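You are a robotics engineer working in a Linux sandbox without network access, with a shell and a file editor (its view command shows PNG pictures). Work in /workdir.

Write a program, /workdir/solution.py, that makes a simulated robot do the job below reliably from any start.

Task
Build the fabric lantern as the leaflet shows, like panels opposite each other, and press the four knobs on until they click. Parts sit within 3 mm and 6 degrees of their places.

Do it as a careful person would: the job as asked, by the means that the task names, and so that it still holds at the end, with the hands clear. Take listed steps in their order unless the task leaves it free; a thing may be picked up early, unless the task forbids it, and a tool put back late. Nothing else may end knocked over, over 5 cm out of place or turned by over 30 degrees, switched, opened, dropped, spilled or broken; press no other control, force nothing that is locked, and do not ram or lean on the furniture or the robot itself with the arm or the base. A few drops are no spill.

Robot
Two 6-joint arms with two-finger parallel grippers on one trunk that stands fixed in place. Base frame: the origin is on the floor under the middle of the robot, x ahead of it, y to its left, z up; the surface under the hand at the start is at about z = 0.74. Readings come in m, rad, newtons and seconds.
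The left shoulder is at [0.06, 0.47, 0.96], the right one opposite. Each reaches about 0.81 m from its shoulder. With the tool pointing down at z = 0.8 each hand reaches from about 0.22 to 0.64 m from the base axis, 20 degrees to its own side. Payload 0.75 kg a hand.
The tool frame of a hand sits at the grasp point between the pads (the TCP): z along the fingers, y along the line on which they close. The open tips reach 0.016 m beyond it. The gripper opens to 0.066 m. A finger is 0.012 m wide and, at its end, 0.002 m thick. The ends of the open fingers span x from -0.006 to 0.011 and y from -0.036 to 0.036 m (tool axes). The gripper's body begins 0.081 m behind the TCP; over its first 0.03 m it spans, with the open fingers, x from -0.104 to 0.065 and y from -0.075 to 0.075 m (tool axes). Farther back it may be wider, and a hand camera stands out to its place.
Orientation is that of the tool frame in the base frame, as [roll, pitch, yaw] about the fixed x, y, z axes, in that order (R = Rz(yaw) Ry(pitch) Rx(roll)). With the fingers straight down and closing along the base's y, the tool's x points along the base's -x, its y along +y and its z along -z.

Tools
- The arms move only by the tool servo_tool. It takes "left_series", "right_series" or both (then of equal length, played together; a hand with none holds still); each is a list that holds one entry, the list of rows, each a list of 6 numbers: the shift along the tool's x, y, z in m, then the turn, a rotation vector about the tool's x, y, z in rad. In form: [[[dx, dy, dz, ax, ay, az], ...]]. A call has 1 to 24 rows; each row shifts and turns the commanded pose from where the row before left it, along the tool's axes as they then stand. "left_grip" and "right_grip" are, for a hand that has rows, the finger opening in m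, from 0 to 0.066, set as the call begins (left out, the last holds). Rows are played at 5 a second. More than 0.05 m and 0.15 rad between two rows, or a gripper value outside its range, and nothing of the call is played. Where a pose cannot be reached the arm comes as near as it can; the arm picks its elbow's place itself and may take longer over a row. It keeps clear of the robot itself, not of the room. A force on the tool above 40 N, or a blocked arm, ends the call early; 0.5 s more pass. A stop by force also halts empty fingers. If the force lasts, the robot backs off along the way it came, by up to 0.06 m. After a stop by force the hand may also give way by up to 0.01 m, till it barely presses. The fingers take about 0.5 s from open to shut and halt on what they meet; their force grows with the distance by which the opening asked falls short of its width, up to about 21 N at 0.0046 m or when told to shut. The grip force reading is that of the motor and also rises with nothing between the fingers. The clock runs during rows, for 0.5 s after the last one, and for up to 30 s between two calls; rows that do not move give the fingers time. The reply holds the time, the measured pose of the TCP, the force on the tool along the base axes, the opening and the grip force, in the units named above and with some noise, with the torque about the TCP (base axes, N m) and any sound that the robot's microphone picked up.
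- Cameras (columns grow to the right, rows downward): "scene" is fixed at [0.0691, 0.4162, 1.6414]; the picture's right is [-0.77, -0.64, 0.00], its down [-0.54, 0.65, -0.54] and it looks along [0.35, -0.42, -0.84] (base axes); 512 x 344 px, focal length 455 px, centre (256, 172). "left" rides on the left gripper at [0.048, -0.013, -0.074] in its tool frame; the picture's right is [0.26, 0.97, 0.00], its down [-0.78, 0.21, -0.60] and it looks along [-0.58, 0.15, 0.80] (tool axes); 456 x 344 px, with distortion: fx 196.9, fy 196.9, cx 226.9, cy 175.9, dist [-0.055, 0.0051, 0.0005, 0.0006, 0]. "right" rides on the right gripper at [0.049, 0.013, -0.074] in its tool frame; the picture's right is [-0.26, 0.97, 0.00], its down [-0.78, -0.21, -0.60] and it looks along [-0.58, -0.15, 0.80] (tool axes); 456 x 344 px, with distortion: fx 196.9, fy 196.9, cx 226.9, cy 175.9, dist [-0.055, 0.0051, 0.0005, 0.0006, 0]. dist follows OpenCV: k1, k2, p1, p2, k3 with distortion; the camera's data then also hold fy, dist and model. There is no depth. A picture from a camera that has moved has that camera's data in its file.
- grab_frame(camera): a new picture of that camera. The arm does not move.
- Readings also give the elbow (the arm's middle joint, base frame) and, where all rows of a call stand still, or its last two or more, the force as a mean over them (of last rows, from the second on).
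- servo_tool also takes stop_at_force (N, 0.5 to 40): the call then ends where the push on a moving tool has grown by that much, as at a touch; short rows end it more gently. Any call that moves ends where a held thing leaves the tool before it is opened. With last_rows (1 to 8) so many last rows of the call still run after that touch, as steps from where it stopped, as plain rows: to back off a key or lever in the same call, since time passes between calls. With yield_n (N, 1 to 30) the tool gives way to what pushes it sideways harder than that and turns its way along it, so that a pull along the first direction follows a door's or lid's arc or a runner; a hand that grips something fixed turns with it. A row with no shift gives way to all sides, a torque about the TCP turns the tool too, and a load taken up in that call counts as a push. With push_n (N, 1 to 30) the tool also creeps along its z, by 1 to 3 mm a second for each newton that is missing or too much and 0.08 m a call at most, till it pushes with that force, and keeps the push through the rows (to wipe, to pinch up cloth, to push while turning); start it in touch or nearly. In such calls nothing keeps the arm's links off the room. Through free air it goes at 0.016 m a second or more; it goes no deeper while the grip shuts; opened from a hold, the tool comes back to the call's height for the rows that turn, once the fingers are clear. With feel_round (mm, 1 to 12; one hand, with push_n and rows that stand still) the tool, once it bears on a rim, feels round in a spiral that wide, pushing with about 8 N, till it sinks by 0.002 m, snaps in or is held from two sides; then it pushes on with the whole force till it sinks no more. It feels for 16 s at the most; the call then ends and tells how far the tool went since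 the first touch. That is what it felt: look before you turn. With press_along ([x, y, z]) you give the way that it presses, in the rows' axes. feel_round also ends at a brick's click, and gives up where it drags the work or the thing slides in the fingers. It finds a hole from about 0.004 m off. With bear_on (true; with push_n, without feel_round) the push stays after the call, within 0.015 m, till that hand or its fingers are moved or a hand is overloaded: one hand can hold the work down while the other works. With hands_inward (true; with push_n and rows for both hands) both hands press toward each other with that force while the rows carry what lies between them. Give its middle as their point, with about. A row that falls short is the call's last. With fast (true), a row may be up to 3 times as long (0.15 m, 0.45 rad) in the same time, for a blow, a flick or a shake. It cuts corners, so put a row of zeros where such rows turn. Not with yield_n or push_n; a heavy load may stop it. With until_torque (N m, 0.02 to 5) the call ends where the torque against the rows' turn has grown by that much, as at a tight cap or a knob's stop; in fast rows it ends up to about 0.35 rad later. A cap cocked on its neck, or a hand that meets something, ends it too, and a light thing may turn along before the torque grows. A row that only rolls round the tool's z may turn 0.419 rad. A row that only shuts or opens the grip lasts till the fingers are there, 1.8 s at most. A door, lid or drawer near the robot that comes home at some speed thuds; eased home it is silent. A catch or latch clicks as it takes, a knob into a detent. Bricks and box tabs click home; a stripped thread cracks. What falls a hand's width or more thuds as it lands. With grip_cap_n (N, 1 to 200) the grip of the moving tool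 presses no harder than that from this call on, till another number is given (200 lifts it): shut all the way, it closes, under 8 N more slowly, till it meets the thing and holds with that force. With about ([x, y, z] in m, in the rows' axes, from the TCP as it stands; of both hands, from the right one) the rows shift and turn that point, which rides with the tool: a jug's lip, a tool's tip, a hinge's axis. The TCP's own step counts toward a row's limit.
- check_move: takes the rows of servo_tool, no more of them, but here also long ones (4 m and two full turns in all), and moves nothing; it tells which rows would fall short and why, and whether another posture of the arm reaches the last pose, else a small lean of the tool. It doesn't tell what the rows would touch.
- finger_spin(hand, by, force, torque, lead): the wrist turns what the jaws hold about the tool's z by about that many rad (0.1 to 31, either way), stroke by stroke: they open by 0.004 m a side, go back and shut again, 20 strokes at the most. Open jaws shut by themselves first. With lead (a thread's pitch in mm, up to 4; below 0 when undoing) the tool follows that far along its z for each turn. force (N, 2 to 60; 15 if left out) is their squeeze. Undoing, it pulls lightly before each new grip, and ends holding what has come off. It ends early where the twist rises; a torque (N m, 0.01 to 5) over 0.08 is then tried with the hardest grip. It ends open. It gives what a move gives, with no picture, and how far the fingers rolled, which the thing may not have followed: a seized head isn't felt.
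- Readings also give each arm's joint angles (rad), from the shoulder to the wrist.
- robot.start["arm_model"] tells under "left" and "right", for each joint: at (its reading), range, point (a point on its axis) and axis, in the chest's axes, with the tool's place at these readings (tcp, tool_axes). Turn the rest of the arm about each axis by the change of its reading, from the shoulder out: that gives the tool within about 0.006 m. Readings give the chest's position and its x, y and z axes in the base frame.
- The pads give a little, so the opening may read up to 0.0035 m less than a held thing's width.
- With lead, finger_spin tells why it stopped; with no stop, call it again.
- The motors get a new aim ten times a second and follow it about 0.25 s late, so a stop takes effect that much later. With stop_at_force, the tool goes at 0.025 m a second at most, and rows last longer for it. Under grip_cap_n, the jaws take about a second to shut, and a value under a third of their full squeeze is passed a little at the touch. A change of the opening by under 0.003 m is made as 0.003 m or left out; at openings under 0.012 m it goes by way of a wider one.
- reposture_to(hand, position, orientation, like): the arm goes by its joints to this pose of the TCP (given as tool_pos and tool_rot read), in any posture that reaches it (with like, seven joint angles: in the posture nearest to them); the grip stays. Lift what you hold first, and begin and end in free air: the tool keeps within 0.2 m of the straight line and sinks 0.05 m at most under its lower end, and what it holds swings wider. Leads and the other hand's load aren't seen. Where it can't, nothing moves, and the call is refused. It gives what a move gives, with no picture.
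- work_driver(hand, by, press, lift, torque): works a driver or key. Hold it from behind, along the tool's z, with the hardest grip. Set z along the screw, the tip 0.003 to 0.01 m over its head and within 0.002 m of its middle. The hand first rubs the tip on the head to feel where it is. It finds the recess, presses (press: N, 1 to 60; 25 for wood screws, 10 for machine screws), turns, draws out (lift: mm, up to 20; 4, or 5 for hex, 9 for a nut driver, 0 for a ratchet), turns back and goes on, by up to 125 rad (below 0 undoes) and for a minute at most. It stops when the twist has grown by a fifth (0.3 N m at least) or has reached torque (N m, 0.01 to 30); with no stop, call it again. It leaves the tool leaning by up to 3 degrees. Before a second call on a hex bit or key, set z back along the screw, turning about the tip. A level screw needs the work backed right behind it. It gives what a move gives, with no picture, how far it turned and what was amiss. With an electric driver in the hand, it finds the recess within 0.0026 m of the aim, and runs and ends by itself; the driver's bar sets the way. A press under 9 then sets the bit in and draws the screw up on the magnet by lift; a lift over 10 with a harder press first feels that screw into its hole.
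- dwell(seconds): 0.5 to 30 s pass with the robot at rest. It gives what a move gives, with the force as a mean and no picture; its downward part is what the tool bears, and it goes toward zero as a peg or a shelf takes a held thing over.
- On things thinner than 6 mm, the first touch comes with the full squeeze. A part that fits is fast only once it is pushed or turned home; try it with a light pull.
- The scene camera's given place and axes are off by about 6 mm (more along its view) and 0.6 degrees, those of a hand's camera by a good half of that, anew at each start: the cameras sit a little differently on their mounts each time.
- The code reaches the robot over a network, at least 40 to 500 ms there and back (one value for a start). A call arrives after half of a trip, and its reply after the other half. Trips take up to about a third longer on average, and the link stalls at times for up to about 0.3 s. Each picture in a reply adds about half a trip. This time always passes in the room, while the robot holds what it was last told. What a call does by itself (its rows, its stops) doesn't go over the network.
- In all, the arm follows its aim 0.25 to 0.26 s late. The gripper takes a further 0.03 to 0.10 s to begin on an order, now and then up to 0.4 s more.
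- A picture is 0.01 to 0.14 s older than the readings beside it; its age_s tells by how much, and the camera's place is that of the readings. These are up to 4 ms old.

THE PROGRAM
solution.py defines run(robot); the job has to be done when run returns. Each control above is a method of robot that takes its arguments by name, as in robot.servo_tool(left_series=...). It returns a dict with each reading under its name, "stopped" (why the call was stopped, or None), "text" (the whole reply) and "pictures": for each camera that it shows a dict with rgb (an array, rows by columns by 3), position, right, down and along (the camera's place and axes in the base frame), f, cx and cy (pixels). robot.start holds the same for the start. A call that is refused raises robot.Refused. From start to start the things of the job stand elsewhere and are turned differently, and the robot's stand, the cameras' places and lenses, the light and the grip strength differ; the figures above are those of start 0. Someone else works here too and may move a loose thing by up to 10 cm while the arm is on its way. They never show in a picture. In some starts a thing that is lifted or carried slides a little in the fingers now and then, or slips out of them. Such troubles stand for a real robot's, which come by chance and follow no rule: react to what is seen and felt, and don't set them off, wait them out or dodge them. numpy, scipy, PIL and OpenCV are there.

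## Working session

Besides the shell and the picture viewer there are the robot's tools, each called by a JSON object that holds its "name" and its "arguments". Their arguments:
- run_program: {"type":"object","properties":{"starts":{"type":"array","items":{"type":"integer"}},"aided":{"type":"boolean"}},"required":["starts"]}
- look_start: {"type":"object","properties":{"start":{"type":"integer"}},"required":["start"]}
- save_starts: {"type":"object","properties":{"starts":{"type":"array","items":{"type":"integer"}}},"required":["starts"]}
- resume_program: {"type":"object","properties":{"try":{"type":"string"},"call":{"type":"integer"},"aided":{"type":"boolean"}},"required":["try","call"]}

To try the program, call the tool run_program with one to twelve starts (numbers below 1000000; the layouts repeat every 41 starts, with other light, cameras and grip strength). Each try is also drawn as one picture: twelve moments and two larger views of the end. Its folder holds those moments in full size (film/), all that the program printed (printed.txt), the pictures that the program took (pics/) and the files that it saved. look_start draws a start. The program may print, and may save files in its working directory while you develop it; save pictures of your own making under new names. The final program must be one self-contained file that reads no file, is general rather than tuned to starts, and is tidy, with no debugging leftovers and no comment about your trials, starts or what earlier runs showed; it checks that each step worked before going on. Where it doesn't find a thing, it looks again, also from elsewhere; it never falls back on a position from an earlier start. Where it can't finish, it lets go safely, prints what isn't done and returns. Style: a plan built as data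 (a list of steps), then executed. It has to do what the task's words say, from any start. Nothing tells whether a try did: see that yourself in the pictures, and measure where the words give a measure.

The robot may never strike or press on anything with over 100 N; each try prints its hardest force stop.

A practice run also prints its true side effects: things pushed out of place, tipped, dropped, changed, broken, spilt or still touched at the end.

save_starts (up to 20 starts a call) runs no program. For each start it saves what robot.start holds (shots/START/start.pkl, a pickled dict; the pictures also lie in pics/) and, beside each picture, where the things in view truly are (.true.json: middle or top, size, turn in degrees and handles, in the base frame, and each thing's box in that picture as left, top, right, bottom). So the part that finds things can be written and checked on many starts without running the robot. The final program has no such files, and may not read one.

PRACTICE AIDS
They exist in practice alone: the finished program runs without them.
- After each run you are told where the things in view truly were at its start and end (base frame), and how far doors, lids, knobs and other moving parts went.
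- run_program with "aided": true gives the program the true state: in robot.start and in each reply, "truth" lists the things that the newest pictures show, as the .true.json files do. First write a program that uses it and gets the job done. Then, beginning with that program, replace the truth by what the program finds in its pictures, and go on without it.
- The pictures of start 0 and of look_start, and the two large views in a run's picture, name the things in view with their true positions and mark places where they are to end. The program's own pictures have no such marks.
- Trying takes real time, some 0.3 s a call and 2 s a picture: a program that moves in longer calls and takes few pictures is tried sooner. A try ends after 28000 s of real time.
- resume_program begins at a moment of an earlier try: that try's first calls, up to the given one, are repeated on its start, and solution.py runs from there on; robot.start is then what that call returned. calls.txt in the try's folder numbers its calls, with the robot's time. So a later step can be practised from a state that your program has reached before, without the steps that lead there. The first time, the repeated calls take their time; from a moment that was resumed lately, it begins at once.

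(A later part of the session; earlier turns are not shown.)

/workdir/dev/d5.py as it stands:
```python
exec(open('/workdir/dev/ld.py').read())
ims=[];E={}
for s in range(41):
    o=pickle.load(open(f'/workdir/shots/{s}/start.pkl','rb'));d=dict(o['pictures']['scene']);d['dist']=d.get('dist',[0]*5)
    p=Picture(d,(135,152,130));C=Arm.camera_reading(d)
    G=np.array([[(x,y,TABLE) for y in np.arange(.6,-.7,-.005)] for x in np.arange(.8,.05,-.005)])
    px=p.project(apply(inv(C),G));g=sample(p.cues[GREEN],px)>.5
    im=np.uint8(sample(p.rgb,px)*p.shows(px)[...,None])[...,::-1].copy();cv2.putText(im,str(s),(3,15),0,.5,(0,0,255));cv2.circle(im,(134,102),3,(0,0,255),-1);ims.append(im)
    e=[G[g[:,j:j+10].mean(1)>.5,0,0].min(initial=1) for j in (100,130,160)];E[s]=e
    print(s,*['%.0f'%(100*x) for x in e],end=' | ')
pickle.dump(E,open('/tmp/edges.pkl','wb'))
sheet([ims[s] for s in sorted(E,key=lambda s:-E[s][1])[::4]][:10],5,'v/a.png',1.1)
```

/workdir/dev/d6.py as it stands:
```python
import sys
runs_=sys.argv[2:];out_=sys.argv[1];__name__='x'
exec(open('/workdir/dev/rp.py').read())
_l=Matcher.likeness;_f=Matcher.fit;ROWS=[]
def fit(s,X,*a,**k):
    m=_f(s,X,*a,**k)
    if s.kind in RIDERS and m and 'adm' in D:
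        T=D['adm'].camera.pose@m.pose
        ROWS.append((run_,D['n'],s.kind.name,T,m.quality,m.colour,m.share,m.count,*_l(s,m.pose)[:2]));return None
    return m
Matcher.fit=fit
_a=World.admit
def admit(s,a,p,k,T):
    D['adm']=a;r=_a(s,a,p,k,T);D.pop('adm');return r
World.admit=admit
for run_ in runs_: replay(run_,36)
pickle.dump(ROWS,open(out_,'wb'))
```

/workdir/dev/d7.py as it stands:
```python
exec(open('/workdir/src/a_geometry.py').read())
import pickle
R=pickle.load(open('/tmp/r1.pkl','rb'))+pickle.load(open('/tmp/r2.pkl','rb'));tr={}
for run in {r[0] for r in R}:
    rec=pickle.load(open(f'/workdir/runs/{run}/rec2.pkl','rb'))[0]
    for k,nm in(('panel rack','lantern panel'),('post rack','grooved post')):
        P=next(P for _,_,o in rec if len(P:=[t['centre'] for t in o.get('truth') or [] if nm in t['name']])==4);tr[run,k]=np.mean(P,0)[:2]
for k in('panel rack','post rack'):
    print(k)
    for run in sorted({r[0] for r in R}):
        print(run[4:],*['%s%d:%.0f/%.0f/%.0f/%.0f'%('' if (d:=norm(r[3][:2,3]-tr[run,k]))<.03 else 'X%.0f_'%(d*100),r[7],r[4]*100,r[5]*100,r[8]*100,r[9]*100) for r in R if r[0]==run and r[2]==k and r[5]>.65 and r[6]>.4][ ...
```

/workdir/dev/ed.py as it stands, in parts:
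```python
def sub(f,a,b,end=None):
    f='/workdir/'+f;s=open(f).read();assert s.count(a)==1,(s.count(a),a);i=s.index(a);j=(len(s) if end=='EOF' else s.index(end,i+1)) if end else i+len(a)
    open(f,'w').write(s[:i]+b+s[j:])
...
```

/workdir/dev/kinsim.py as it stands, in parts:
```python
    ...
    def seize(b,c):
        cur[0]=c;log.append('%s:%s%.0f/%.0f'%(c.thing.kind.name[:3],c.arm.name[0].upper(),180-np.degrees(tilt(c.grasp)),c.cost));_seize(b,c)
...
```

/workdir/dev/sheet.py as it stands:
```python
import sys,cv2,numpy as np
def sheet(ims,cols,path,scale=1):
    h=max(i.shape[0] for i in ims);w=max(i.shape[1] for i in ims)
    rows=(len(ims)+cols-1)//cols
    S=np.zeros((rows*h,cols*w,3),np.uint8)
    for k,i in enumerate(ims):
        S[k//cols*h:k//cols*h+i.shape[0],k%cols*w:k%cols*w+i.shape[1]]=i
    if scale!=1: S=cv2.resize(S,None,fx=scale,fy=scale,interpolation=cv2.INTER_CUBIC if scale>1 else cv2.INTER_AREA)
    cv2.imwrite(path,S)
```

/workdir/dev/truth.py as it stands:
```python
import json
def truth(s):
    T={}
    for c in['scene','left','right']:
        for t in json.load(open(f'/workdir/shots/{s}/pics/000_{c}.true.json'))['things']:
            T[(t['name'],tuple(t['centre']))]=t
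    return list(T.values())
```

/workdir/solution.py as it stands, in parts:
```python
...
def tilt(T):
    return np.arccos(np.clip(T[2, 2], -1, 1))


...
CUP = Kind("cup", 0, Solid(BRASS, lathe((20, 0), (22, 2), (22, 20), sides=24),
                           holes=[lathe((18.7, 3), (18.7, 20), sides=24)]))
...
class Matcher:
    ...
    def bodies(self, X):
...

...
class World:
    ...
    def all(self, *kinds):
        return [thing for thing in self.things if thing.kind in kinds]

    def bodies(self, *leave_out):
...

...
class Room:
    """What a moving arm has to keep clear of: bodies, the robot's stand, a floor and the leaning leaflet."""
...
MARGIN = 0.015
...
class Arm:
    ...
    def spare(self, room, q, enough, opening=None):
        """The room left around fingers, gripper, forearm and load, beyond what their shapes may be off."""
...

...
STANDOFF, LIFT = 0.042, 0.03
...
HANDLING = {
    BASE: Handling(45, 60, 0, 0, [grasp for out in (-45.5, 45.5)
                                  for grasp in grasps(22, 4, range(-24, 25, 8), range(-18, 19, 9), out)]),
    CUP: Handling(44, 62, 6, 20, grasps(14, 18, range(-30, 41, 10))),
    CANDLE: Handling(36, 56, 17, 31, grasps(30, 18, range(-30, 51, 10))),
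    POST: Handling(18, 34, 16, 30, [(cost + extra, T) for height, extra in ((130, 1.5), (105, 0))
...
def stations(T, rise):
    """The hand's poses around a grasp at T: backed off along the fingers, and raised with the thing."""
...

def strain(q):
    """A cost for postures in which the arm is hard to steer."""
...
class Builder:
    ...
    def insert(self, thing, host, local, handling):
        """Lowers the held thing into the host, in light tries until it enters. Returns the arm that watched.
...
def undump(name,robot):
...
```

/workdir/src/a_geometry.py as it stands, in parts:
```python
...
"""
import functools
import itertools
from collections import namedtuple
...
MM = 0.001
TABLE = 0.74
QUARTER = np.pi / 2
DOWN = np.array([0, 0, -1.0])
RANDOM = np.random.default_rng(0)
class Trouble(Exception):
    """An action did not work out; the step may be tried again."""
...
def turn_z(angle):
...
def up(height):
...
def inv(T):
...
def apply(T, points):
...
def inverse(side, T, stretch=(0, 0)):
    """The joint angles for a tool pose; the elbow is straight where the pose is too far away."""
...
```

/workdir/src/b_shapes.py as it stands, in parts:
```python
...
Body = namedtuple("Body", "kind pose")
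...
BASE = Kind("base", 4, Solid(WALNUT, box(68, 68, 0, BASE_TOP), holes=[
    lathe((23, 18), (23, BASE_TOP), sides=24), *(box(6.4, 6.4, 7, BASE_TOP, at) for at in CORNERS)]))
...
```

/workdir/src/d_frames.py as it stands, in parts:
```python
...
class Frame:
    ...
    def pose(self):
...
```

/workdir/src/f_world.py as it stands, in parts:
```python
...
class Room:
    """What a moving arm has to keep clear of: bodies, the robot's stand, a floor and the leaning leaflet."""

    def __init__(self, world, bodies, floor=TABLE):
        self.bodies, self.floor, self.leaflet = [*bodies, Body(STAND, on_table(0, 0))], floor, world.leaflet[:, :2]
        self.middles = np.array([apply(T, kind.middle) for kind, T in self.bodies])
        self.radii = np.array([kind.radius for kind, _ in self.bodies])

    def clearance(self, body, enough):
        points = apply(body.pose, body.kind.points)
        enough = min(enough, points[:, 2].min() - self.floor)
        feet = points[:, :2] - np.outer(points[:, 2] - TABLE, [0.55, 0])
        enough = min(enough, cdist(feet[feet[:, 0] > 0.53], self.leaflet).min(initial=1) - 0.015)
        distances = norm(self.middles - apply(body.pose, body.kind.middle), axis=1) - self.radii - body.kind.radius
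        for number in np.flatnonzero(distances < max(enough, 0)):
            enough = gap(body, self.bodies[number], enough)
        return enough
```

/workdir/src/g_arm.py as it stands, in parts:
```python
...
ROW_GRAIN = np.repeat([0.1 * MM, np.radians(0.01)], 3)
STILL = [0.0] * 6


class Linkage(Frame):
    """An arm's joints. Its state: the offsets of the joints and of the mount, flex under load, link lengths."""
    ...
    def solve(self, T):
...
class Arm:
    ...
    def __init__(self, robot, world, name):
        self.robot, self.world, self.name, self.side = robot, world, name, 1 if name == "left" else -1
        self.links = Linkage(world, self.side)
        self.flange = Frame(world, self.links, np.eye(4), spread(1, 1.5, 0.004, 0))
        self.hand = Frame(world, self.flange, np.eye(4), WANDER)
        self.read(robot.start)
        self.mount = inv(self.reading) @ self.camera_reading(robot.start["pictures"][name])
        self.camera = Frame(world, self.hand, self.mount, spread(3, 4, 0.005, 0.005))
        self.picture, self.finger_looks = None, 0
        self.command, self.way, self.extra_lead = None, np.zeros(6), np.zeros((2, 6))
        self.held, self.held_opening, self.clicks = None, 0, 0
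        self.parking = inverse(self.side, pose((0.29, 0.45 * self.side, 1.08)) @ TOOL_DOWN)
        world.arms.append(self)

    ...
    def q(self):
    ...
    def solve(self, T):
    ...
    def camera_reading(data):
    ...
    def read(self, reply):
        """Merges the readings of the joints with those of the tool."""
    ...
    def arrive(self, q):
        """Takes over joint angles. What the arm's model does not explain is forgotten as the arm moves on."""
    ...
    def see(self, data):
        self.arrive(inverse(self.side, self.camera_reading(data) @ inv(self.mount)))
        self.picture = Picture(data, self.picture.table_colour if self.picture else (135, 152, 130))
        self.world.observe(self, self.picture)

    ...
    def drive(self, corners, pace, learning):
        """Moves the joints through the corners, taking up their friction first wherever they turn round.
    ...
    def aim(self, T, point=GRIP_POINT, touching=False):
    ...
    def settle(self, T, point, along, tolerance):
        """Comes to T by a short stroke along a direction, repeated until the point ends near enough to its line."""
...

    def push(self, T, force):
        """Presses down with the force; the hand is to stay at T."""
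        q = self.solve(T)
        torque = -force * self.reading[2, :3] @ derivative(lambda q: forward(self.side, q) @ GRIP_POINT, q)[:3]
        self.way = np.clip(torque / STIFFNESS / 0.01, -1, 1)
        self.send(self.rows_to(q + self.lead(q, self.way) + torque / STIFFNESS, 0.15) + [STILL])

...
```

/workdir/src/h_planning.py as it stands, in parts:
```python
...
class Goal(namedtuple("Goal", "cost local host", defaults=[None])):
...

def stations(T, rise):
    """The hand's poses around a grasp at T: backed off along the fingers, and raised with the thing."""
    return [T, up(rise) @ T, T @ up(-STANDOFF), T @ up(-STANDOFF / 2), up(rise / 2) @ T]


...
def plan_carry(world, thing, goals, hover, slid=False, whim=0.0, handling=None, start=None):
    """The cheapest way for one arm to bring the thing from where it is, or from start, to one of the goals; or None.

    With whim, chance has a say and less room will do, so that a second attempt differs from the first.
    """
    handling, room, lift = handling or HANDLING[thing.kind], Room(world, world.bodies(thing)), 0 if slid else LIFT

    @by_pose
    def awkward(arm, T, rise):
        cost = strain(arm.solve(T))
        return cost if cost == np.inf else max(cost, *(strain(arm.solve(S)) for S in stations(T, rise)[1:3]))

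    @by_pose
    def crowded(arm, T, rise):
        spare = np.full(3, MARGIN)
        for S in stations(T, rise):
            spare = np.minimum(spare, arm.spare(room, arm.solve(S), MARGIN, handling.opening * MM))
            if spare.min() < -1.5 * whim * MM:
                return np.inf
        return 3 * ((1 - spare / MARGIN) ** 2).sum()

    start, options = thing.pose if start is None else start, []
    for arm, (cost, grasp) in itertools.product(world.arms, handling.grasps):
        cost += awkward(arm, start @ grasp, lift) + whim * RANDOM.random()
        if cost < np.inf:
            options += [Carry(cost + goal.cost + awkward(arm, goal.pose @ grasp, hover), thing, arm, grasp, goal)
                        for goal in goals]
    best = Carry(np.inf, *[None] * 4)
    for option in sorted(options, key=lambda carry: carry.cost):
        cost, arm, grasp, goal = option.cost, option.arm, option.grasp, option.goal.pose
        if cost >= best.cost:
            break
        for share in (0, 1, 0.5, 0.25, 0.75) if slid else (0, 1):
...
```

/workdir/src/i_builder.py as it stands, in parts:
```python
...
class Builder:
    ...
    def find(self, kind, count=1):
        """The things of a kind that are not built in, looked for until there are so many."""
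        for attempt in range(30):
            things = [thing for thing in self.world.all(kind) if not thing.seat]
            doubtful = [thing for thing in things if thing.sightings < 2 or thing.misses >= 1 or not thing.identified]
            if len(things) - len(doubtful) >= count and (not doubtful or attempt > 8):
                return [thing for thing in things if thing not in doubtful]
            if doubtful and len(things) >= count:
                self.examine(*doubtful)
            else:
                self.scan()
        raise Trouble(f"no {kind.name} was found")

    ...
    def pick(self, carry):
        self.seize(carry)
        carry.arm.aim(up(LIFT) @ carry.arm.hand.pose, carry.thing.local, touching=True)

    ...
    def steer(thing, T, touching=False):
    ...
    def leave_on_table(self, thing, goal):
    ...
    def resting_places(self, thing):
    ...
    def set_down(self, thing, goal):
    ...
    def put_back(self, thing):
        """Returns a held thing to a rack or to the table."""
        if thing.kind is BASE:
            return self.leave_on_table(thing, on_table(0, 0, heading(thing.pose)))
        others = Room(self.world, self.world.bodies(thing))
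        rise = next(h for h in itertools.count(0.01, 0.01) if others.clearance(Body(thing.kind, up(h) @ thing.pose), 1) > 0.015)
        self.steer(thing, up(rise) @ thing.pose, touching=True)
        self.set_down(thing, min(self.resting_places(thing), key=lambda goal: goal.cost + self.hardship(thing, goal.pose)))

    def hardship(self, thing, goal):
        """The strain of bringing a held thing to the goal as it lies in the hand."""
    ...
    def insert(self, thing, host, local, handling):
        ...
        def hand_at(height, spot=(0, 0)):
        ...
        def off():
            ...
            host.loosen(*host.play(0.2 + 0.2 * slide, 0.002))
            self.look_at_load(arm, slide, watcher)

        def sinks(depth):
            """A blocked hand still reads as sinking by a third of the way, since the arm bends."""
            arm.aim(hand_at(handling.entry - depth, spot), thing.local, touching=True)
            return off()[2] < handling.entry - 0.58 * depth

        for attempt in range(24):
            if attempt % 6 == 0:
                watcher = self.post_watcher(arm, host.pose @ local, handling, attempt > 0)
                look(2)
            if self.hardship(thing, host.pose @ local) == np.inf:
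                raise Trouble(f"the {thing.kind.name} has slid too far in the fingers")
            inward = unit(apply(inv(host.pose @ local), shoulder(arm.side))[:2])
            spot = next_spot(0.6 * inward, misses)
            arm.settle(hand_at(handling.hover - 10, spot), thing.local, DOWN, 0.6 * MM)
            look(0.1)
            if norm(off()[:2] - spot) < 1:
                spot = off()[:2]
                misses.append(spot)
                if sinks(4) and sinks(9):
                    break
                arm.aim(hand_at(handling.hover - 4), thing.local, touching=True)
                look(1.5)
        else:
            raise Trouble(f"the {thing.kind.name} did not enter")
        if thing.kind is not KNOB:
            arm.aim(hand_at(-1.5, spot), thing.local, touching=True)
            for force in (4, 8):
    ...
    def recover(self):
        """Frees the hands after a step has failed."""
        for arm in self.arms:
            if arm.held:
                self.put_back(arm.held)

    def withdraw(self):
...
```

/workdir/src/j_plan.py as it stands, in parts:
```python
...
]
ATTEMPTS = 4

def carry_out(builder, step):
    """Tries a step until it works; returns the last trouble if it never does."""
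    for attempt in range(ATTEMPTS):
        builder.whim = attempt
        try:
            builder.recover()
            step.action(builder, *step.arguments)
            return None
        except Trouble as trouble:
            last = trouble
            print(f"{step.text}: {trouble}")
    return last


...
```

```bash
cd /workdir && cat dev/wrap.py dev/ed.py dev/build.sh dev/sum.sh dev/ins.sh; cat src/b_shapes.py | sed -n 60,150p
```

```text
# ==== dev wrapper ====
import pickle,sys,time,os,traceback
np.set_printoptions(suppress=True,linewidth=220,precision=1)
D=dict(t=0,n=0,depth=0,rec=[],b=None,pic=0,moves=[],truth=[]);FITS=[]
def log(*a): print('%6.1f c%d'%(D['t'],D['n']),' '*D['depth'],*a,flush=True)
def strip(o): return {k:({h:{a:b for a,b in d.items() if a!='rgb'} for h,d in v.items()} if k=='pictures' and v else v) for k,v in o.items()}
class Rec:
    def __init__(s,robot): s.r=robot;s.start=robot.start;s.Refused=robot.Refused;D['rec'].append(('start',{},robot.start))
    def __getattr__(s,n):
        def f(**k):
            o=getattr(s.r,n)(**k);D['n']+=1;D['t']=o.get('t',D['t']);D['rec'].append((n,k,strip(o)));D['last']=o
            if o.get('truth'): D['truth']=o['truth']
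            for line in o['text'].split('\n'):
                if any(x in line.lower() for x in('click','thud','sound','out of reach','stopped','heard','microphone','left the')): log('TEXT',line[:260])
            if o.get('stopped'): log('STOPPED',o['stopped'])
            return o
        return f
def short(x):
    if isinstance(x,Thing): return x.kind.name+str((x.middle*1e3).round())
    if isinstance(x,Carry): return '%s %s cost %.1f lean %.0f goal %s'%(short(x.thing),x.arm.name,x.cost,180-np.degrees(tilt(x.grasp)),(x.goal.pose[:3,3]*1e3).round())
    if isinstance(x,(Arm,Kind)): return x.name
    if isinstance(x,Seat): return x.kind.name+str(x.local[:3,3]*1e3)
    if isinstance(x,(int,float,str,bool)): return str(x)
    return ''
def trace(c,*names):
    for n in names:
        if not hasattr(c,n): continue
        def mk(n,f,static):
            def g(*a,**k):
                log('>'+n,*[short(x) for x in a]);D['depth']+=1
                try: return f(*a,**k)
                finally: D['depth']-=1
            return staticmethod(g) if static else g
        setattr(c,n,mk(n,getattr(c,n),isinstance(c.__dict__[n],staticmethod)))
def after(c,n):
    def deco(h):
        f=getattr(c,n)
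        setattr(c,n,lambda *a,**k:h(f,*a,**k))
    return deco
def offs():
    if 'ins' not in D: return ''
    th,base,local=D['ins'];return 'OFF %s'%(twist_of(inv(base.pose@local)@th.pose)*1e3)
@after(Builder,'__init__')
def _(f,s,*a): D['b']=s;f(s,*a)
@after(Builder,'insert')
def _(f,s,th,base,local,*a,**k): D['ins']=th,base,local;return f(s,th,base,local,*a,**k)
@after(Builder,'place')
def _(f,s,*a):
    try: return f(s,*a)
    finally: D.pop('ins',0)
@after(Matcher,'refine')
def _(f,s,*a):
    m=f(s,*a);s.all.append((m,s.last));return m
@after(Matcher,'fit')
def _(f,s,*a,**k):
    s.all=[];m=f(s,*a,**k)
    if m: o,ok=next(l for x,l in s.all if x is m);FITS.append((s.kind,m,o,ok*o.weights.sum()/o.weights>.6,s.picture.project(apply(m.pose,o.points))))
    return m
def overlay(rgb,fits,s=2):
    im=cv2.resize((255*(rgb[...,::-1]/255.)**.75).astype('u1'),None,fx=s,fy=s,interpolation=cv2.INTER_CUBIC)
    for k,m,o,f,px in fits:
        for u,ok,mat in zip(px,f,o.materials):
            cv2.circle(im,tuple(int(round(x)) for x in((u+.5)*s-.5)),1,((255,255,0) if mat==LIGHT else (0,255,0)) if ok else (255,0,255),-1)
        cv2.putText(im,'%s %.2f'%(k.name[:3],m.quality),tuple(int(x) for x in px.mean(0)*s),0,.45,(0,255,255))
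    return im
@after(World,'track')
def _(f,s,arm,p,th):
    n=len(FITS);f(s,arm,p,th)
    if FITS[n:]:
        best=max(FITS[n:],key=lambda x:x[1].quality);D['shown'].append(best)
        D['q'].append('%s%s%s:%s'%('*'*bool(th.holder),th.kind.name[:3] if 'rack' not in th.kind.name else 'RK','' if th.seen==s.looks else '!','/'.join('%.0f'%(100*x[1].quality) for x in FITS[n:])))
@after(World,'admit')
def _(f,s,*a):
    n=len(s.things);r=f(s,*a)
    if r: log('FOUND',short(s.things[n]),'tilt %.0f'%np.degrees(tilt(s.things[n].pose)));D['shown'].append(FITS[-1])
    return r
@after(Arm,'see')
def _(f,s,d):
    FITS.clear();D['q']=[];D['shown']=[];f(s,d)
    log('look',s.name[0],offs(),' '.join(D['q']))
    if not D.get('quiet'): cv2.imwrite('o%04d%s.jpg'%(D['n'],s.name[0]),overlay(d['rgb'],D['shown']),[1,88])
@after(Builder,'look_at_load')
def _(f,s,*a):
    f(s,*a)
    if 'ins' in D: log('again',offs(),*D['q'][-2:])
@after(Arm,'send')
def _(f,s,rows,**k):
    q0=s.q
    try: f(s,rows,**k)
    finally:
        o=D['last'];log('move',s.name[0],len(rows),(s.hand.pose@GRIP_POINT)[:3,3]*1e3,'F',np.array(o[s.name+'_wrist_force']),'open %.1f'%(s.opening*1e3),offs() if s.held else '')
@after(Arm,'drive')
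def _(f,s,corners,pace,learning,**k):
    st=([s.q]+list(corners))[-2];f(s,corners,pace,learning,**k)
    D['moves'].append((s.side,st,corners[-1],s.command,s.q,learning==0,pace,s.held and s.held.kind.name,D['n'],s.way,learning))
trace(Builder,'scan','examine','survey','seize','let_go','set_aside','put_back','carry_over','bring_base','clear_work_space','fit','insert','press','withdraw','post_watcher')
trace(Arm,'park','push','take_command','drop');trace(World,'forget')
def shared():
    S={k:v for k,v in globals().items() if isinstance(v,(Kind,type)) and getattr(v,'__module__',None)==Kind.__module__}
    S.update({'seat %s %s'%(a.kind.name,(a.local.round(3)+0.).tolist()):a for st in ALL for a in st.arguments if isinstance(a,Seat)});return S
def dump(b,name):
    ids={id(v):k for k,v in shared().items()};ids[id(b.world.templates)]='templates'
    class P(pickle.Pickler):
        def persistent_id(s,o):
            if isinstance(o,Rec): return 'robot'
            if isinstance(o,np.ndarray) and o.dtype==np.float32 and o.size>1e5: return 'none'
            return ids.get(id(o))
    P(open(name,'wb')).dump(b)
def undump(name,robot):
    S=shared();S.update(robot=robot,none=None,templates=World().templates)
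    class U(pickle.Unpickler):
        def persistent_load(s,k): return S[k]
    D['b']=U(open(name,'rb')).load();return D['b']
ALL=list(PLAN);_co=carry_out
def carry_out(b,step):
    log('=====',step.text);dump(b,'ck%d.pkl'%D['n']);return _co(b,step)
def resume(runname,call,first,last=None):
    i=lambda t:next(k for k,s in enumerate(ALL) if t in s.text)
    PLAN[:]=ALL[i(first):i(last)+1]+ALL[-1:] if last else ALL[i(first):]
    def init(s,r): s.__dict__=undump('/workdir/runs/%s/ck%d.pkl'%(runname,call),r).__dict__;D['b']=s;D['n']=call
    Builder.__init__=init
_run=run
def run(robot):
    out=sys.stdout;sys.stdout=open('log.txt','w');t=time.time()
    try: _run(Rec(robot))
    except Exception: traceback.print_exc(file=sys.stdout)
    finally:
        log('real %.0f cpu %.0f'%(time.time()-t,time.process_time()));pickle.dump((D['rec'],D['moves']),open('rec2.pkl','wb'));sys.stdout=out
LIMIT=[3000]
@after(Arm,'call')
def _(f,s,*a,**k):
    if D['t']>LIMIT[0]: raise RuntimeError('time cap')
    return f(s,*a,**k)
def sub(f,a,b,end=None):
    f='/workdir/'+f;s=open(f).read();assert s.count(a)==1,(s.count(a),a);i=s.index(a);j=(len(s) if end=='EOF' else s.index(end,i+1)) if end else i+len(a)
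    open(f,'w').write(s[:i]+b+s[j:])
A,B,C,D,E,F,G,H,I,J=['src/'+n+'.py' for n in 'a_geometry b_shapes c_picture d_frames e_finding f_world g_arm h_planning i_builder j_plan'.split()]
#!/bin/sh
# build.sh [final | python snippet to append]
cd /workdir
if [ "$1" = final ]; then cat src/*.py | grep -v 'self.last = ' > solution.py; else { cat src/*.py; } | sed 's/Builder\.\([a-z_]*\)\([,)]\)/(lambda *a: Builder.\1(*a))\2/' > solution.py; cat dev/wrap.py >> solution.py; echo "$1" >> solution.py; fi
python -c "import solution" && wc -l solution.py
#!/bin/sh
for d in /workdir/runs/$1_start*; do echo "## $(basename $d) $(tail -1 $d/log.txt | sed 's/  */ /g')"
[ -n "$2" ] && grep ===== $d/log.txt | awk '{printf "%s:%s%s ",$2,substr($4,1,3),substr($5=="the"?$6:$5,1,3)} END{print ""}'
grep -E 'TEXT|>forget|>put_back|^[A-Za-z]' $d/log.txt | sed -E 's/^ *[0-9.]* //; s/  */ /g; s/TEXT //; s/ \(the readings.*//; s/; the commanded.*//; s/the force on the tool passed its limit/FORCE/; s/stopped in row [0-9]+ //; s/(Not done: [^;]*);.*/\1/' | cut -c1-110 | uniq | tr '\n' '|'; echo; done
#!/bin/sh
# compact insertion log
/workdir/dev/lg.sh $1 $2 $3 400 | python -c "
import sys,re
for l in sys.stdin:
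    l=l.strip()
    if '>' in l: print(l[:110]);continue
    if ' look ' in l:
        w=l.split(']');l=(w[0]+']' if len(w)>1 else ' '.join(l.split()[:3]))+' '+' '.join(x for x in w[-1].split() if x[0]=='*' or x[:3] in '${4:-bas}'.split(','))
    l=re.sub(r'move (.) (\d+) \[.*?\]',r'm\1',l).replace('look ','L').replace('OFF ','').replace('open ','')
    l=re.sub(r'F \[(.*?)\]',lambda m:'F'+','.join('%.0f'%float(x) for x in m[1].split()),l)
    l=re.sub(r'\[(\S+ \S+ \S+) (\S+ \S+ \S+?) ?\]',lambda m:m[1]+' |'+','.join('%.0f'%float(x) for x in m[2].split()),l)
    print(l[:150])
"
    def edges_from(self, eye):
        """The ends of the edges that may show from the eye: outline, sharp creases and rims of holes."""
        front = self.heights(eye) > 0
        a, b = self.edges[:, 2:].T
        show = (front[a] != front[b]) | (front[a] & self.sharp())
        return np.vstack([self.corners[self.edges[show, :2]]] +
                         [hole.corners[hole.edges[hole.sharp(), :2]] for hole in self.holes])

    def sharp(self):
        return (self.planes[self.edges[:, 2], :3] * self.planes[self.edges[:, 3], :3]).sum(1) < 0.3

    def wire(self, step):
        """Points along all edges."""
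        return np.vstack([np.linspace(a, b, int(norm(b - a) / step) + 2) for a, b in self.corners[self.edges[:, :2]]])


class Kind:
    """A rigid shape that looks the same in `folds` turns about its z axis (0: in any turn)."""

    def __init__(self, name, folds, *solids, step=6 * MM):
        self.name, self.folds, self.solids = name, folds, solids
        wire = np.vstack([solid.wire(step) for solid in solids])
        self.points = wire[np.unique((wire / step * 2).round(), axis=0, return_index=True)[1]]
        self.middle = (wire.min(0) + wire.max(0)) / 2
        self.radius = norm(wire - self.middle, axis=1).max()


Body = namedtuple("Body", "kind pose")


def gap(one, other, enough):
    """Roughly the free distance between two bodies, up to what is enough."""
    if norm(apply(one.pose, one.kind.middle) - apply(other.pose, other.kind.middle)) > (
            one.kind.radius + other.kind.radius + max(enough, 0)):
        return enough
    for a, b in ((one, other), (other, one)):
        points = apply(inv(b.pose) @ a.pose, a.kind.points)
        for solid in b.kind.solids:
            near = points[(abs(points - solid.middle) < solid.half + enough).all(1)]
            enough = solid.heights(near).max(1).min(initial=enough)
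    return enough


CORNERS = [(-SOCKET, -SOCKET), (SOCKET, -SOCKET), (SOCKET, SOCKET), (-SOCKET, SOCKET)]
BASE = Kind("base", 4, Solid(WALNUT, box(68, 68, 0, BASE_TOP), holes=[
    lathe((23, 18), (23, BASE_TOP), sides=24), *(box(6.4, 6.4, 7, BASE_TOP, at) for at in CORNERS)]))
CUP = Kind("cup", 0, Solid(BRASS, lathe((20, 0), (22, 2), (22, 20), sides=24),
                           holes=[lathe((18.7, 3), (18.7, 20), sides=24)]))
CANDLE = Kind("candle", 0, Solid(WHITE, lathe((16, 0), (17.9, 2), (17.9, 38.5), sides=24)),
              Solid(BRASS, lathe((2, 38.5), (5, 46), (1, 59), sides=6), rough=True))
KNOB = Kind("knob", 0, Solid(RED, lathe((10, 0), (10.8, 2), (10.8, 14), (6, 17), (1, 18)),
                             holes=[lathe((4.5, 0), (4.5, 12), sides=8)]))
POST = Kind("post", 1,
            Solid(PALE, box(9, 9, 0, POST_LENGTH),
                  holes=[box(2.25, 3, 0, POST_LENGTH, (6.75, 0)), box(3, 2.25, 0, POST_LENGTH, (0, 6.75))]),
            Solid(PALE, box(6, 6, 1.2 - TENON, 0), box(4.8, 4.8, -TENON, 0)),
            Solid(PALE, lathe((4, POST_LENGTH), (4, POST_LENGTH + 15.5), (2.6, POST_LENGTH + PIN), sides=12)))
RED_PANEL, CREAM_PANEL = PANELS = tuple(
    Kind(name, 2, Solid(WALNUT, box(45, 2.5, 0, 139, bevel=0.8), holes=[box(37, 2.5, 8, 131)]),
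         Solid(fabric, box(37, 0.5, 8, 131)))
    for name, fabric in (("red panel", RED), ("cream panel", CREAM)))
TOP = Kind("top frame", 2,
           Solid(WALNUT, box(68, 68, 0, PLATE), holes=[
               box(37, 37, 0, PLATE), *(lathe((4.7, 0), (4.7, PLATE), at=at, sides=12) for at in CORNERS)]),
           Solid(PALE, lathe((4.9, -36), (4.9, 36), at=(HANDLE, 0), sides=12)[:, ::-1]),
           *(Solid(PALE, lathe((9, PLATE), (6, 46), at=(50 * end, 0), sides=8),
                   box(6, 5, 45, 56, (42 * end, 0)), rough=True) for end in (-1, 1)))
POST_RACK = Kind("post rack", 2, Solid(PALE, box(105, 30, 0, 24)))
PANEL_RACK = Kind("panel rack", 2, Solid(PALE, box(100, 55, 0, 24)))
STAND = Kind("robot's stand", 1, Solid(BLACK, box(200, 620, 40, 112, (-10, 0)), rough=True), step=0.05)
WORK_SPACE = Kind("work space", 4, Solid(GREEN, box(120, 120, 0, 220), rough=True), step=0.05)
FOREARM_SHAPE = Kind("forearm", 1, Solid(BLACK, box(38, 38, -30, 330), rough=True), step=0.025)
GRIPPER_BODY = Kind("gripper", 1, Solid(BLACK, box(33, 76, -112, -74), rough=True),
                    Solid(BLACK, box(18, 30, -120, -62, (52, 0)), rough=True),
                    Solid(BLACK, box(38, 28, -150, -81, (-68, 0)), rough=True),
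                    Solid(BLACK, box(38, 42, -220, -100), rough=True), step=0.012)
FINGER_HULL = [(-3.5, 0, 17), (8.5, 0, 17), (-3.5, 3, 17), (8.5, 3.5, 17), (-21.5, 4, -35), (-21.5, 22, -35),
               (16, 18, -18), (28, 4, -42), (28, 30, -42), (-30, 4, -70), (-30, 32, -70), (28, 32, -70), (28, 8, -70)]
FINGER_EDGES = [(-2.2, 0, 16.4), (-20.47, 5.05, -35), (7.7, 0, 16.4), (7.6, 2.53, 16.4), (14.72, 16.99, -18)]
GRIP_POINT = pose((2.7 * MM, 0, 14 * MM))


def finger_shapes(corners, opening, rough):
    finger = np.array(corners) + [0, opening / MM / 2, 0]
    return Kind("fingers", 1, *(Solid(BLACK, finger * [1, sign, 1], rough=rough) for sign in (1, -1)))


@functools.lru_cache(maxsize=None)
def finger_hull(opening_mm):
    return finger_shapes(FINGER_HULL, max(opening_mm, 0) * MM, True)
```

```bash
cd /workdir && cat > /tmp/e.py <<'E'
exec(open('dev/ed.py').read())
sub(G,'''        self.arrive(inverse(self.side, self.camera_reading(data) @ inv(self.mount)))
''','''        """The camera's place is the finest reading of the arm, once its steady offset from the others is fitted."""
        T = self.camera_reading(data) @ inv(self.mount)
        A = np.hstack([np.eye(3), T[:3, :3]])
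        self.offset_sums += A.T @ np.column_stack([A, (T - self.reading)[:3, 3].clip(-3 * MM, 3 * MM)])
        offset = A @ np.linalg.solve(self.offset_sums[:, :6], self.offset_sums[:, 6])
        self.arrive(inverse(self.side, pose(-offset) @ T))
''')
sub(G,'self.picture, self.finger_looks = None, 0','self.picture, self.finger_looks, self.offset_sums = None, 0, 0.2 * np.eye(6, 7)')
sub(G,'''STILL = [0.0] * 6
''','''STILL = [0.0] * 6
# In mm outward, sideways and up; most of the sideways swing is lost in the shoulder's friction.
STIRRING = [(-1.5, -6, -4), (1.5, -6, -4), (1.5, 6, -4), (-2, 6, -4), (-2, -6, -4), (0, 0, -4)]
''')
sub(G,'''    def push(self, T, force):''','''    def probe(self, drop):
        """Lowers the load onto a hole that far below it and, if it is blocked, stirs. Tells whether it went in.

        A blocked hand still reads as sinking by a third of the way, since the arm bends.
        """
        on_rim, outward = up(-drop) @ self.hand.pose, turn_z(-self.side * self.q[0])

        def depth_after(offsets, pace):
            self.drive([self.solve(pose(shift) @ on_rim) for shift in apply(outward, offsets) * MM], pace, 0)
            return ((on_rim - self.hand.pose) @ self.held.local)[2, 3] / MM
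        sinks = depth_after([(0, 0, -4)], 0.25) > 2.5 or depth_after(STIRRING, 0.5) > 2.2
        return sinks and depth_after([(0, 0, -9)], 0.1) > 5.4

    def push(self, T, force):''')
sub(I,'''        def sinks(depth):''','','''        for attempt in range(24):''')
sub(I,'''            arm.settle(hand_at(handling.hover - 10, spot), thing.local, DOWN, 0.6 * MM)
''','''            arm.settle(hand_at(handling.hover - 11, spot), thing.local, DOWN, 0.7 * MM)
''')
sub(I,'if sinks(4) and sinks(9):','if arm.probe((off()[2] - handling.entry) * MM):')
sub(F,'''bodies, the robot's stand, a floor and the leaning leaflet."""''','''bodies, its stand, a floor, side walls and the leaning leaflet."""''')
sub(F,'''points[:, 2].min() - self.floor)''','''points[:, 2].min() - self.floor, SIDE_WALL - abs(points[:, 1]).max())''')
sub(A,'TABLE = 0.74\n','TABLE, SIDE_WALL = 0.74, 0.655\n')
E
python /tmp/e.py && dev/build.sh '' && grep -n -E '=====|>|^[a-zA-Z]|FOUND' runs/026_start9/log.txt | cut -c1-130 | head -70; ls runs/026_start9/ck*
```

```text
2089 solution.py
1:   0.0 c0  FOUND top frame[251. 233. 768.] tilt 0
2:   0.0 c0  FOUND base[371. -84. 752.] tilt 0
3:   0.0 c0  FOUND post rack[497. 260. 752.] tilt 0
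4:   0.0 c0  FOUND candle[266.  99. 769.] tilt 0
5:   0.0 c0  FOUND knob[437.  88. 749.] tilt 0
6:   0.0 c0  FOUND knob[508.  58. 749.] tilt 0
8:   0.0 c0  FOUND panel rack[ 372. -323.  752.] tilt 0
9:   0.0 c0  FOUND cup[ 236. -222.  750.] tilt 0
10:   0.0 c0  FOUND knob[516. -38. 749.] tilt 0
12:   0.0 c0  >take_command left
13:   1.7 c1  >take_command right
14:   2.6 c2  ===== find all parts
15:   2.6 c2  >survey 
16:   2.6 c2   >scan 
19:   5.0 c4   >scan 
22:   8.2 c6   >scan 
25:  10.5 c8   >scan 
28:  14.8 c10   >scan 
31:  18.8 c12   >scan 
33:  23.1 c14    FOUND knob[197.  37. 749.] tilt 0
35:  23.1 c14   >scan 
38:  29.2 c16   >scan 
41:  35.4 c18   >scan 
44:  38.9 c20   >scan 
47:  44.3 c22   >scan 
50:  52.8 c25   >scan 
53:  57.0 c27   >examine  post[488. 238. 835.]
56:  61.5 c29   >examine  post[488. 238. 835.]
59:  64.1 c31  ===== lay the base between the arms
60:  64.1 c31  >bring_base 
61:  64.1 c31   >survey 
62:  64.1 c31    >scan 
65:  68.2 c33    >scan 
68:  74.0 c35    >scan 
71:  78.0 c37   >examine  candle[259. 104. 769.] cup[ 229. -222.  750.] knob[196.  39. 749.]
74:  89.5 c40   >park left
76:  95.3 c41   >seize  base[364. -78. 752.] right cost 0.7 lean 0 goal [290. -70. 740.]
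86: 113.8 c50   >put_back  base[302. -72. 751.]
87: 113.8 c50    >let_go right 
91: 116.7 c53   >survey 
92: 116.7 c53  ===== set the cup into the base
93: 116.7 c53  >fit  cup[ 0.  0. 18.]
94: 116.7 c53   >seize  cup[ 229. -223.  750.] right cost 8.8 lean 20 goal [302. -73. 758.]
97: 126.2 c57    >forget  cup[ 229. -223.  750.]
98: 126.2 c57    FOUND cup[ 212. -277.  750.] tilt 0
100:set the cup into the base: the cup is not where it was
101: 126.2 c57  >fit  cup[ 0.  0. 18.]
102: 126.2 c57   >examine  cup[ 212. -277.  750.]
105: 131.8 c59   >set_aside  cup[ 212. -277.  750.] cup[ 0.  0. 18.]
106:set the cup into the base: there is no way to move the cup
107: 131.8 c59  ===== take the hands away
108: 131.8 c59  >withdraw 
109: 131.8 c59   >park left
110: 131.8 c59   >park right
112:Not done: set the cup into the base; set the candle into the cup; clear the space around the base; stand post 1 in its socket;
runs/026_start9/ck2.pkl
runs/026_start9/ck31.pkl
runs/026_start9/ck53.pkl
runs/026_start9/ck59.pkl
```

```bash
cd /workdir && ls runs/026_start9 runs/026_start9/film | head -70 | tr '\n' ' '; cat dev/ld.py; sed -n 1,60p dev/kinsim.py
```

```text
runs/026_start9: calls.txt ck2.pkl ck31.pkl ck53.pkl ck59.pkl film film.png log.txt o0000l.jpg o0000r.jpg o0004r.jpg o0006l.jpg o0008r.jpg o0010l.jpg o0012l.jpg o0014l.jpg o0016r.jpg o0018r.jpg o0020r.jpg o0022l.jpg o0025l.jpg o0027l.jpg o0029r.jpg o0031r.jpg o0033r.jpg o0035r.jpg o0037l.jpg o0040l.jpg o0044r.jpg o0046r.jpg o0053r.jpg o0057r.jpg o0059r.jpg pics printed.txt rec2.pkl solution.py  runs/026_start9/film: 00_0s.png 01_10s.png 02_19s.png 03_35s.png 04_51s.png 05_57s.png 06_74s.png 07_86s.png 08_102s.png 09_114s.png 10_125s.png 11_138s.png import glob
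for _f in sorted(glob.glob('/workdir/src/*.py'))+['/workdir/dev/tools.py']: exec(compile(open(_f).read(),_f,'exec'))
from sheet import sheet
from truth import truth
# kinematic dry run of the whole plan with true poses and no pictures
exec(open('/workdir/dev/ld.py').read())
def dry(S,verbose):
    o=pickle.load(open(f'/workdir/shots/{S}/start.pkl','rb'));n=dict(looks=0,rows=0,calls=0);log=[]
    def see(a,d): a.picture=Picture(d,(135,152,130))
    def look(a):
        n['looks']+=1;a.world.looks+=1
        for t in a.world.things: t.seen=a.world.looks;t.sightings=5;t.identified=True;t.misses=0
    def send(a,rows,**k):
        n['rows']+=len(rows);n['calls']+=1;a.links.move(a.command);a.reading=forward(a.side,a.q)
        for v in k.values(): a.opening=v or (HANDLING[cur[0].thing.kind].width-1)*MM
    def tc(a): a.command=a.q
    cur=[None]
    def seize(b,c):
        cur[0]=c;log.append('%s:%s%.0f/%.0f'%(c.thing.kind.name[:3],c.arm.name[0].upper(),180-np.degrees(tilt(c.grasp)),c.cost));_seize(b,c)
    def pw(b,arm,goal,h,e):
        w=_pw(b,arm,goal,h,e)
        if w: d=w.camera.pose[:3,3]-goal[:3,3]-[0,0,h.entry*MM];log[-1]+='(%.0f,%.0f)'%(norm(d)*100,np.degrees(np.arcsin(unit(d)[2])))*verbose
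        else: log[-1]+='(none)'
        return w
    Arm.see,Arm.look,Arm.send,Arm.take_command,Arm.lead=see,look,send,tc,lambda a,q,w:0*q;Builder.seize=seize;World.track=lambda *a:None;Builder.survey=lambda b:look(b.arms[0]);Arm.push=lambda a,*r:(setattr(a,'clicks',a.clicks+1),log.append('P%s%.0f'%(a.name[0].upper(),180-np.degrees(tilt(a.hand.pose)))));Builder.post_watcher=pw
    b=Builder(Stub(o));w=b.world;T=truth(S);from_truth(w,T);e=min(pickle.load(open('/workdir/dev/edges.pkl','rb'))[S]);e=e if e<1 else .2;World.table_edge=e;w.is_table[:]=(CELLS[:,0]>e)&(CELLS[:,1]>-.6);w.leaflet=CELLS[(CELLS[:,0]>.66)&(abs(CELLS[:,1]+.04)<.21)];look(b.arms[0]);t=time.time()
    Arm.room=lambda a:Room(a.world,a.world.bodies(a.hand)+a.other.bodies())
    for st in PLAN[1:]:
        if st.arguments and not [x for x in w.all(st.arguments[0].kind) if not x.seat]: continue
        if e:=carry_out(b,st): log.append('FAIL %s: %s'%(st.text,e));break
    print(S,'%.0fs'%(time.time()-t),'L%d T%.0f'%(n['looks'],n['rows']*.2+n['calls']*.9),' '.join(log),flush=True)
_seize=Builder.seize;_pw=Builder.post_watcher
if __name__=='__main__':
    for S in sys.argv[1:]: dry(int(S),len(sys.argv)<5)
```

View /workdir/runs/026_start9/film/10_125s.png

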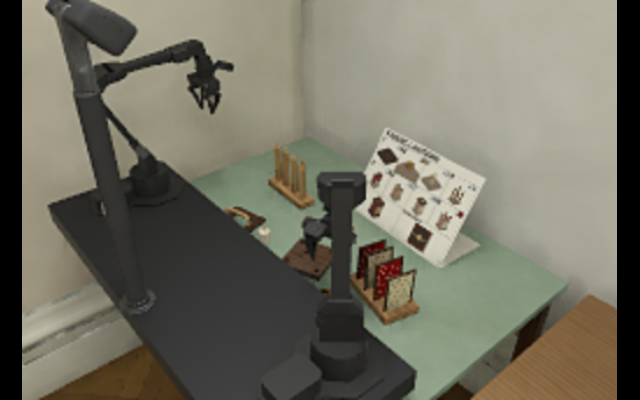

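```bash
cd /workdir && cat > dev/q14.py <<'E'
import sys;sys.path.insert(0,'/workdir')
from solution import *
import solution
b=undump('runs/026_start9/ck59.pkl',None);w=b.world;cup=w.all(CUP)[0];arm=b.arms[1];room=Room(w,w.bodies(cup));h=HANDLING[CUP]
np.set_printoptions(precision=2)
out=[]
for c,g in h.grasps:
    T=cup.pose@g;qs=[arm.solve(S) for S in stations(T,LIFT)]
    st=max(strain(q) for q in qs[:3]);sp=np.min([arm.spare(room,q,MARGIN,h.opening*MM) for q in qs],0)
    out.append((sp.min(),st,sp*1e3,qs[0],np.degrees(np.pi-tilt(g))))
for o in sorted(out,key=lambda o:-o[0])[:8]: print(o[1:])
print()
for o in [o for o in sorted(out,key=lambda o:-o[0]) if o[1]<1e9][:8]: print(o[1:])
E
OMP_NUM_THREADS=1 python dev/q14.py
```

```text
(np.float64(1.0915911908817182), array([ 0.43, -7.23, 15.  ]), array([ 0.85,  0.27,  2.41,  0.16,  0.58, -2.55]), np.float64(10.000000000000014))
(np.float64(1.3497725761985697), array([ -5.24, -10.09,  15.  ]), array([ 0.83,  0.37,  2.26,  0.12,  0.82, -2.87]), np.float64(20.000000000000004))
(np.float64(1.354632702783235), array([ -2.29, -10.41,  15.  ]), array([ 0.71,  0.32,  2.38,  0.4 ,  0.68, -2.54]), np.float64(19.99999999999998))
(np.float64(1.2976801671697877), array([  7.21, -10.6 ,  15.  ]), array([ 0.77,  0.35,  2.31,  0.25,  0.76, -2.7 ]), np.float64(19.99999999999998))
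(np.float64(1.0263336315348313), array([-15.71, -14.37,  15.  ]), array([ 0.83,  0.25,  2.45,  0.24,  0.53, -2.3 ]), np.float64(10.000000000000014))
(np.float64(0.001293498696653431), array([-16.11, -15.29,   9.89]), array([0.89, 0.51, 2.08, 0.  , 1.06, 0.08]), np.float64(29.999999999999964))
(inf, array([-12.68, -16.43,  12.1 ]), array([ 0.89,  0.49,  2.1 ,  0.01,  1.06, -3.06]), np.float64(29.999999999999993))
(np.float64(2.073386517508912), array([-10.04, -16.92,   7.21]), array([ 0.55,  0.35,  2.42,  0.69,  0.72, -2.62]), np.float64(29.999999999999993))

(np.float64(1.0915911908817182), array([ 0.43, -7.23, 15.  ]), array([ 0.85,  0.27,  2.41,  0.16,  0.58, -2.55]), np.float64(10.000000000000014))
(np.float64(1.3497725761985697), array([ -5.24, -10.09,  15.  ]), array([ 0.83,  0.37,  2.26,  0.12,  0.82, -2.87]), np.float64(20.000000000000004))
(np.float64(1.354632702783235), array([ -2.29, -10.41,  15.  ]), array([ 0.71,  0.32,  2.38,  0.4 ,  0.68, -2.54]), np.float64(19.99999999999998))
(np.float64(1.2976801671697877), array([  7.21, -10.6 ,  15.  ]), array([ 0.77,  0.35,  2.31,  0.25,  0.76, -2.7 ]), np.float64(19.99999999999998))
(np.float64(1.0263336315348313), array([-15.71, -14.37,  15.  ]), array([ 0.83,  0.25,  2.45,  0.24,  0.53, -2.3 ]), np.float64(10.000000000000014))
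(np.float64(0.001293498696653431), array([-16.11, -15.29,   9.89]), array([0.89, 0.51, 2.08, 0.  , 1.06, 0.08]), np.float64(29.999999999999964))
(np.float64(2.073386517508912), array([-10.04, -16.92,   7.21]), array([ 0.55,  0.35,  2.42,  0.69,  0.72, -2.62]), np.float64(29.999999999999993))
(np.float64(1.2211134221017834), array([-14.65, -16.99,  15.  ]), array([ 0.96,  0.21,  2.5 , -0.06,  0.41, -2.25]), np.float64(0.0))
```

```bash
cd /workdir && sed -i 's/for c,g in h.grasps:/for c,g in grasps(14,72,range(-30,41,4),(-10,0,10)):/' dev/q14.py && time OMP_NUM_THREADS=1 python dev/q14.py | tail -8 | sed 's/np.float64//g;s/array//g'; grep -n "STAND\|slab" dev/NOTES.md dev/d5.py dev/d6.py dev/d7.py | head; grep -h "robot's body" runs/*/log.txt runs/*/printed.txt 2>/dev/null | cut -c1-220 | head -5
```

```text
((1.182335914454621), ([ 6.63, -2.28, 15.  ]), ([ 0.82,  0.3 ,  2.37,  0.2 ,  0.65, -2.62]), (13.999999999999995))
((1.1640659006507186), ([ 5.03, -2.64, 15.  ]), ([ 0.8 ,  0.29,  2.38,  0.23,  0.64, -2.57]), (14.00000000000002))
((0.9286687824282699), ([ 1.44, -4.31, 15.  ]), ([ 0.85,  0.38,  2.25,  0.11,  0.84, -2.38]), (20.510526796073385))
((0.9504830229555087), ([ 1.44, -4.31, 15.  ]), ([ 0.87,  0.38,  2.24,  0.07,  0.85, -2.42]), (20.510526796073385))
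((0.9771353898739998), ([ 1.44, -4.31, 15.  ]), ([ 0.89,  0.39,  2.23,  0.04,  0.86, -2.47]), (20.510526796073385))
((1.2587295879875442), ([ 7.36, -4.55, 15.  ]), ([ 0.77,  0.32,  2.35,  0.27,  0.71, -2.63]), (18.000000000000025))
((0.9118817807122636), ([ 1.44, -4.87, 15.  ]), ([ 0.83,  0.38,  2.26,  0.14,  0.83, -2.34]), (20.510526796073385))
((1.2611777987046882), ([ 4.59, -4.93, 15.  ]), ([ 0.76,  0.32,  2.36,  0.3 ,  0.69, -2.59]), (18.0))
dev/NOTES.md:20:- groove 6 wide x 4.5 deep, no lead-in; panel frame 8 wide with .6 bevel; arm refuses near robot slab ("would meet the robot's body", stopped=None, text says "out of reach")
1135.7 c629     TEXT left hand out of reach, approached as far as the arm can: row 2 (row 2: the arm would meet the robot's body; short by 0.005 m and 0.0 rad)
real	0m28.001s
user	0m27.854s
sys	0m0.066s
```

```bash
cd /workdir && cat > /tmp/e.py <<'E'
exec(open('dev/ed.py').read())
sub(H,'''    handling, room, lift = handling or HANDLING[thing.kind], Room(world, world.bodies(thing)), 0 if slid else LIFT
''','''    handling, room = handling or HANDLING[thing.kind], Room(world, world.bodies(thing))
    lift, spin = 0 if slid else lift_of(thing), turn_z(whim * RANDOM.random() * (thing.kind.folds == 0))
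''')
sub(H,'if spare.min() < -1.5 * whim * MM:','if np.any(spare < -whim * MM * np.array([1.5, 3, 3])):')
sub(H,'''        cost += awkward(arm, start @ grasp, lift) + whim * RANDOM.random()
''','''        grasp = spin @ grasp
        cost += awkward(arm, start @ grasp, lift) + whim * RANDOM.random()
''')
sub(H,'''def stations(T, rise):''','''def lift_of(thing):
    """How far a thing has to rise before it can be carried off."""
    in_grooves = thing.kind in PANELS and thing.parent and thing.parent.kind is BASE
    return HANDLING[thing.kind].hover * MM if in_grooves else LIFT


def stations(T, rise):''')
sub(I,'''        self.seize(carry)
        carry.arm.aim(up(LIFT) @ carry.arm.hand.pose''','''        lift = lift_of(carry.thing)
        self.seize(carry)
        carry.arm.aim(up(lift) @ carry.arm.hand.pose''')
sub(I,'''        self.set_down(thing, min(self.resting_places(thing), key=lambda goal: goal.cost + self.hardship(thing, goal.pose)))
''','''        goals = [goal._replace(cost=goal.cost + self.hardship(thing, goal.pose)) for goal in self.resting_places(thing)]
        if not any(goal.cost < np.inf for goal in goals):
            raise Trouble(f"there is no place for the {thing.kind.name}")
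        self.set_down(thing, min(goals, key=lambda goal: goal.cost + self.whim * RANDOM.random()))

    def abandon(self, thing):
        """Lowers a held thing until it rests on something, and lets go."""
        others = Room(self.world, self.world.bodies(thing))
        fall = next(h for h in itertools.count(0, 2 * MM) if others.clearance(Body(thing.kind, up(-h) @ thing.pose), 1) < MM)
        self.steer(thing, up(-fall) @ thing.pose, touching=True)
        self.leave_on_table(thing, thing.pose)
''')
sub(I,'''            if arm.held:
                self.put_back(arm.held)
''','''            for remedy in (self.put_back, self.put_back, self.put_back, self.abandon):
                if arm.held:
                    with contextlib.suppress(Trouble):
                        remedy(arm.held)
            if arm.held:
                raise Trouble(f"the {arm.held.kind.name} cannot be put down")
''')
sub(A,'import functools\n','import contextlib\nimport functools\n')
sub(I,'for attempt in range(30):','for attempt in range(18):')
sub(J,'ATTEMPTS = 4','ATTEMPTS = 6')
sub(J,'builder.whim = attempt','builder.whim = min(attempt, 3)')
E
python /tmp/e.py && dev/build.sh '' && (OMP_NUM_THREADS=1 python dev/kinsim.py 3 & OMP_NUM_THREADS=1 python dev/kinsim.py 20; wait) 2>&1 | cut -c1-600; cat dev/moved.py
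```

```text
2113 solution.py
3 41s L117 T667 bas:R0/0 cup:R10/4(22,13) can:L30/4(23,32) kno:R8/5 pos:L25/3(17,26) pos:L25/2(21,16) pos:L5/1(23,17) pos:L5/0(27,15) red:R0/0(22,22) red:R10/1(16,-1) cre:R0/0(23,10) cre:R15/2(21,10) top:L18/1(19,17) kno:R0/2(21,0) PR0 kno:L24/7(16,0) PR0 kno:L24/7(15,-10) PR0 kno:L8/3(24,-12)
set the cup into the base: there is no way to move the cup
20 54s L118 T678 can:R20/3 bas:L8/0 cup:R20/7(20,21) can:R0/1(25,27) pos:L25/3(27,28) pos:L25/1(32,23) pos:L0/1(30,27) pos:L10/1(29,15) red:R0/0(19,-6) red:R10/1(23,22) cre:R0/0(20,4) cre:R10/1(19,7) top:L19/1(22,4) kno:L8/2(23,-2) PR0 kno:L24/6(15,-4) PR0 kno:L24/7(16,7) PR0 kno:L32/8(22,16)
# moves of things not caused by a grasp: first sighting at a new place
import pickle,sys,glob,numpy as np
for d in sorted(glob.glob(f'/workdir/runs/{sys.argv[1]}_*')):
    rec,_=pickle.load(open(d+'/rec2.pkl','rb'));seen={};t=0;out=[];first=None;held=False
    for n,(name,k,o) in enumerate(rec):
        t=o.get('t',t)
        if name=='servo_tool' and first is None and 0 in(k.get('left_grip'),k.get('right_grip')): first=(n,t)
        for th in o.get('truth') or []:
            c=np.array(th['centre'])*1e3;L=seen.setdefault(th['name'],[])
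            m=[s for s in L if np.linalg.norm(c-s[0])<12]
            if m: m[0][1]=t
            else:
                if len(L)>=(4 if th['name'] in('red knob','grooved post') else 2 if 'lantern panel' in th['name'] else 1) and abs(c[2]-L[0][0][2])<2: out.append('%s c%d t%.0f (old last seen %.0f)'%(th['name'][-6:],n,t,min(s[1] for s in L)))
                L.append([c,t])
    print(d.split('_')[-1],'grip',first,*out[:5],sep=' | ')
```

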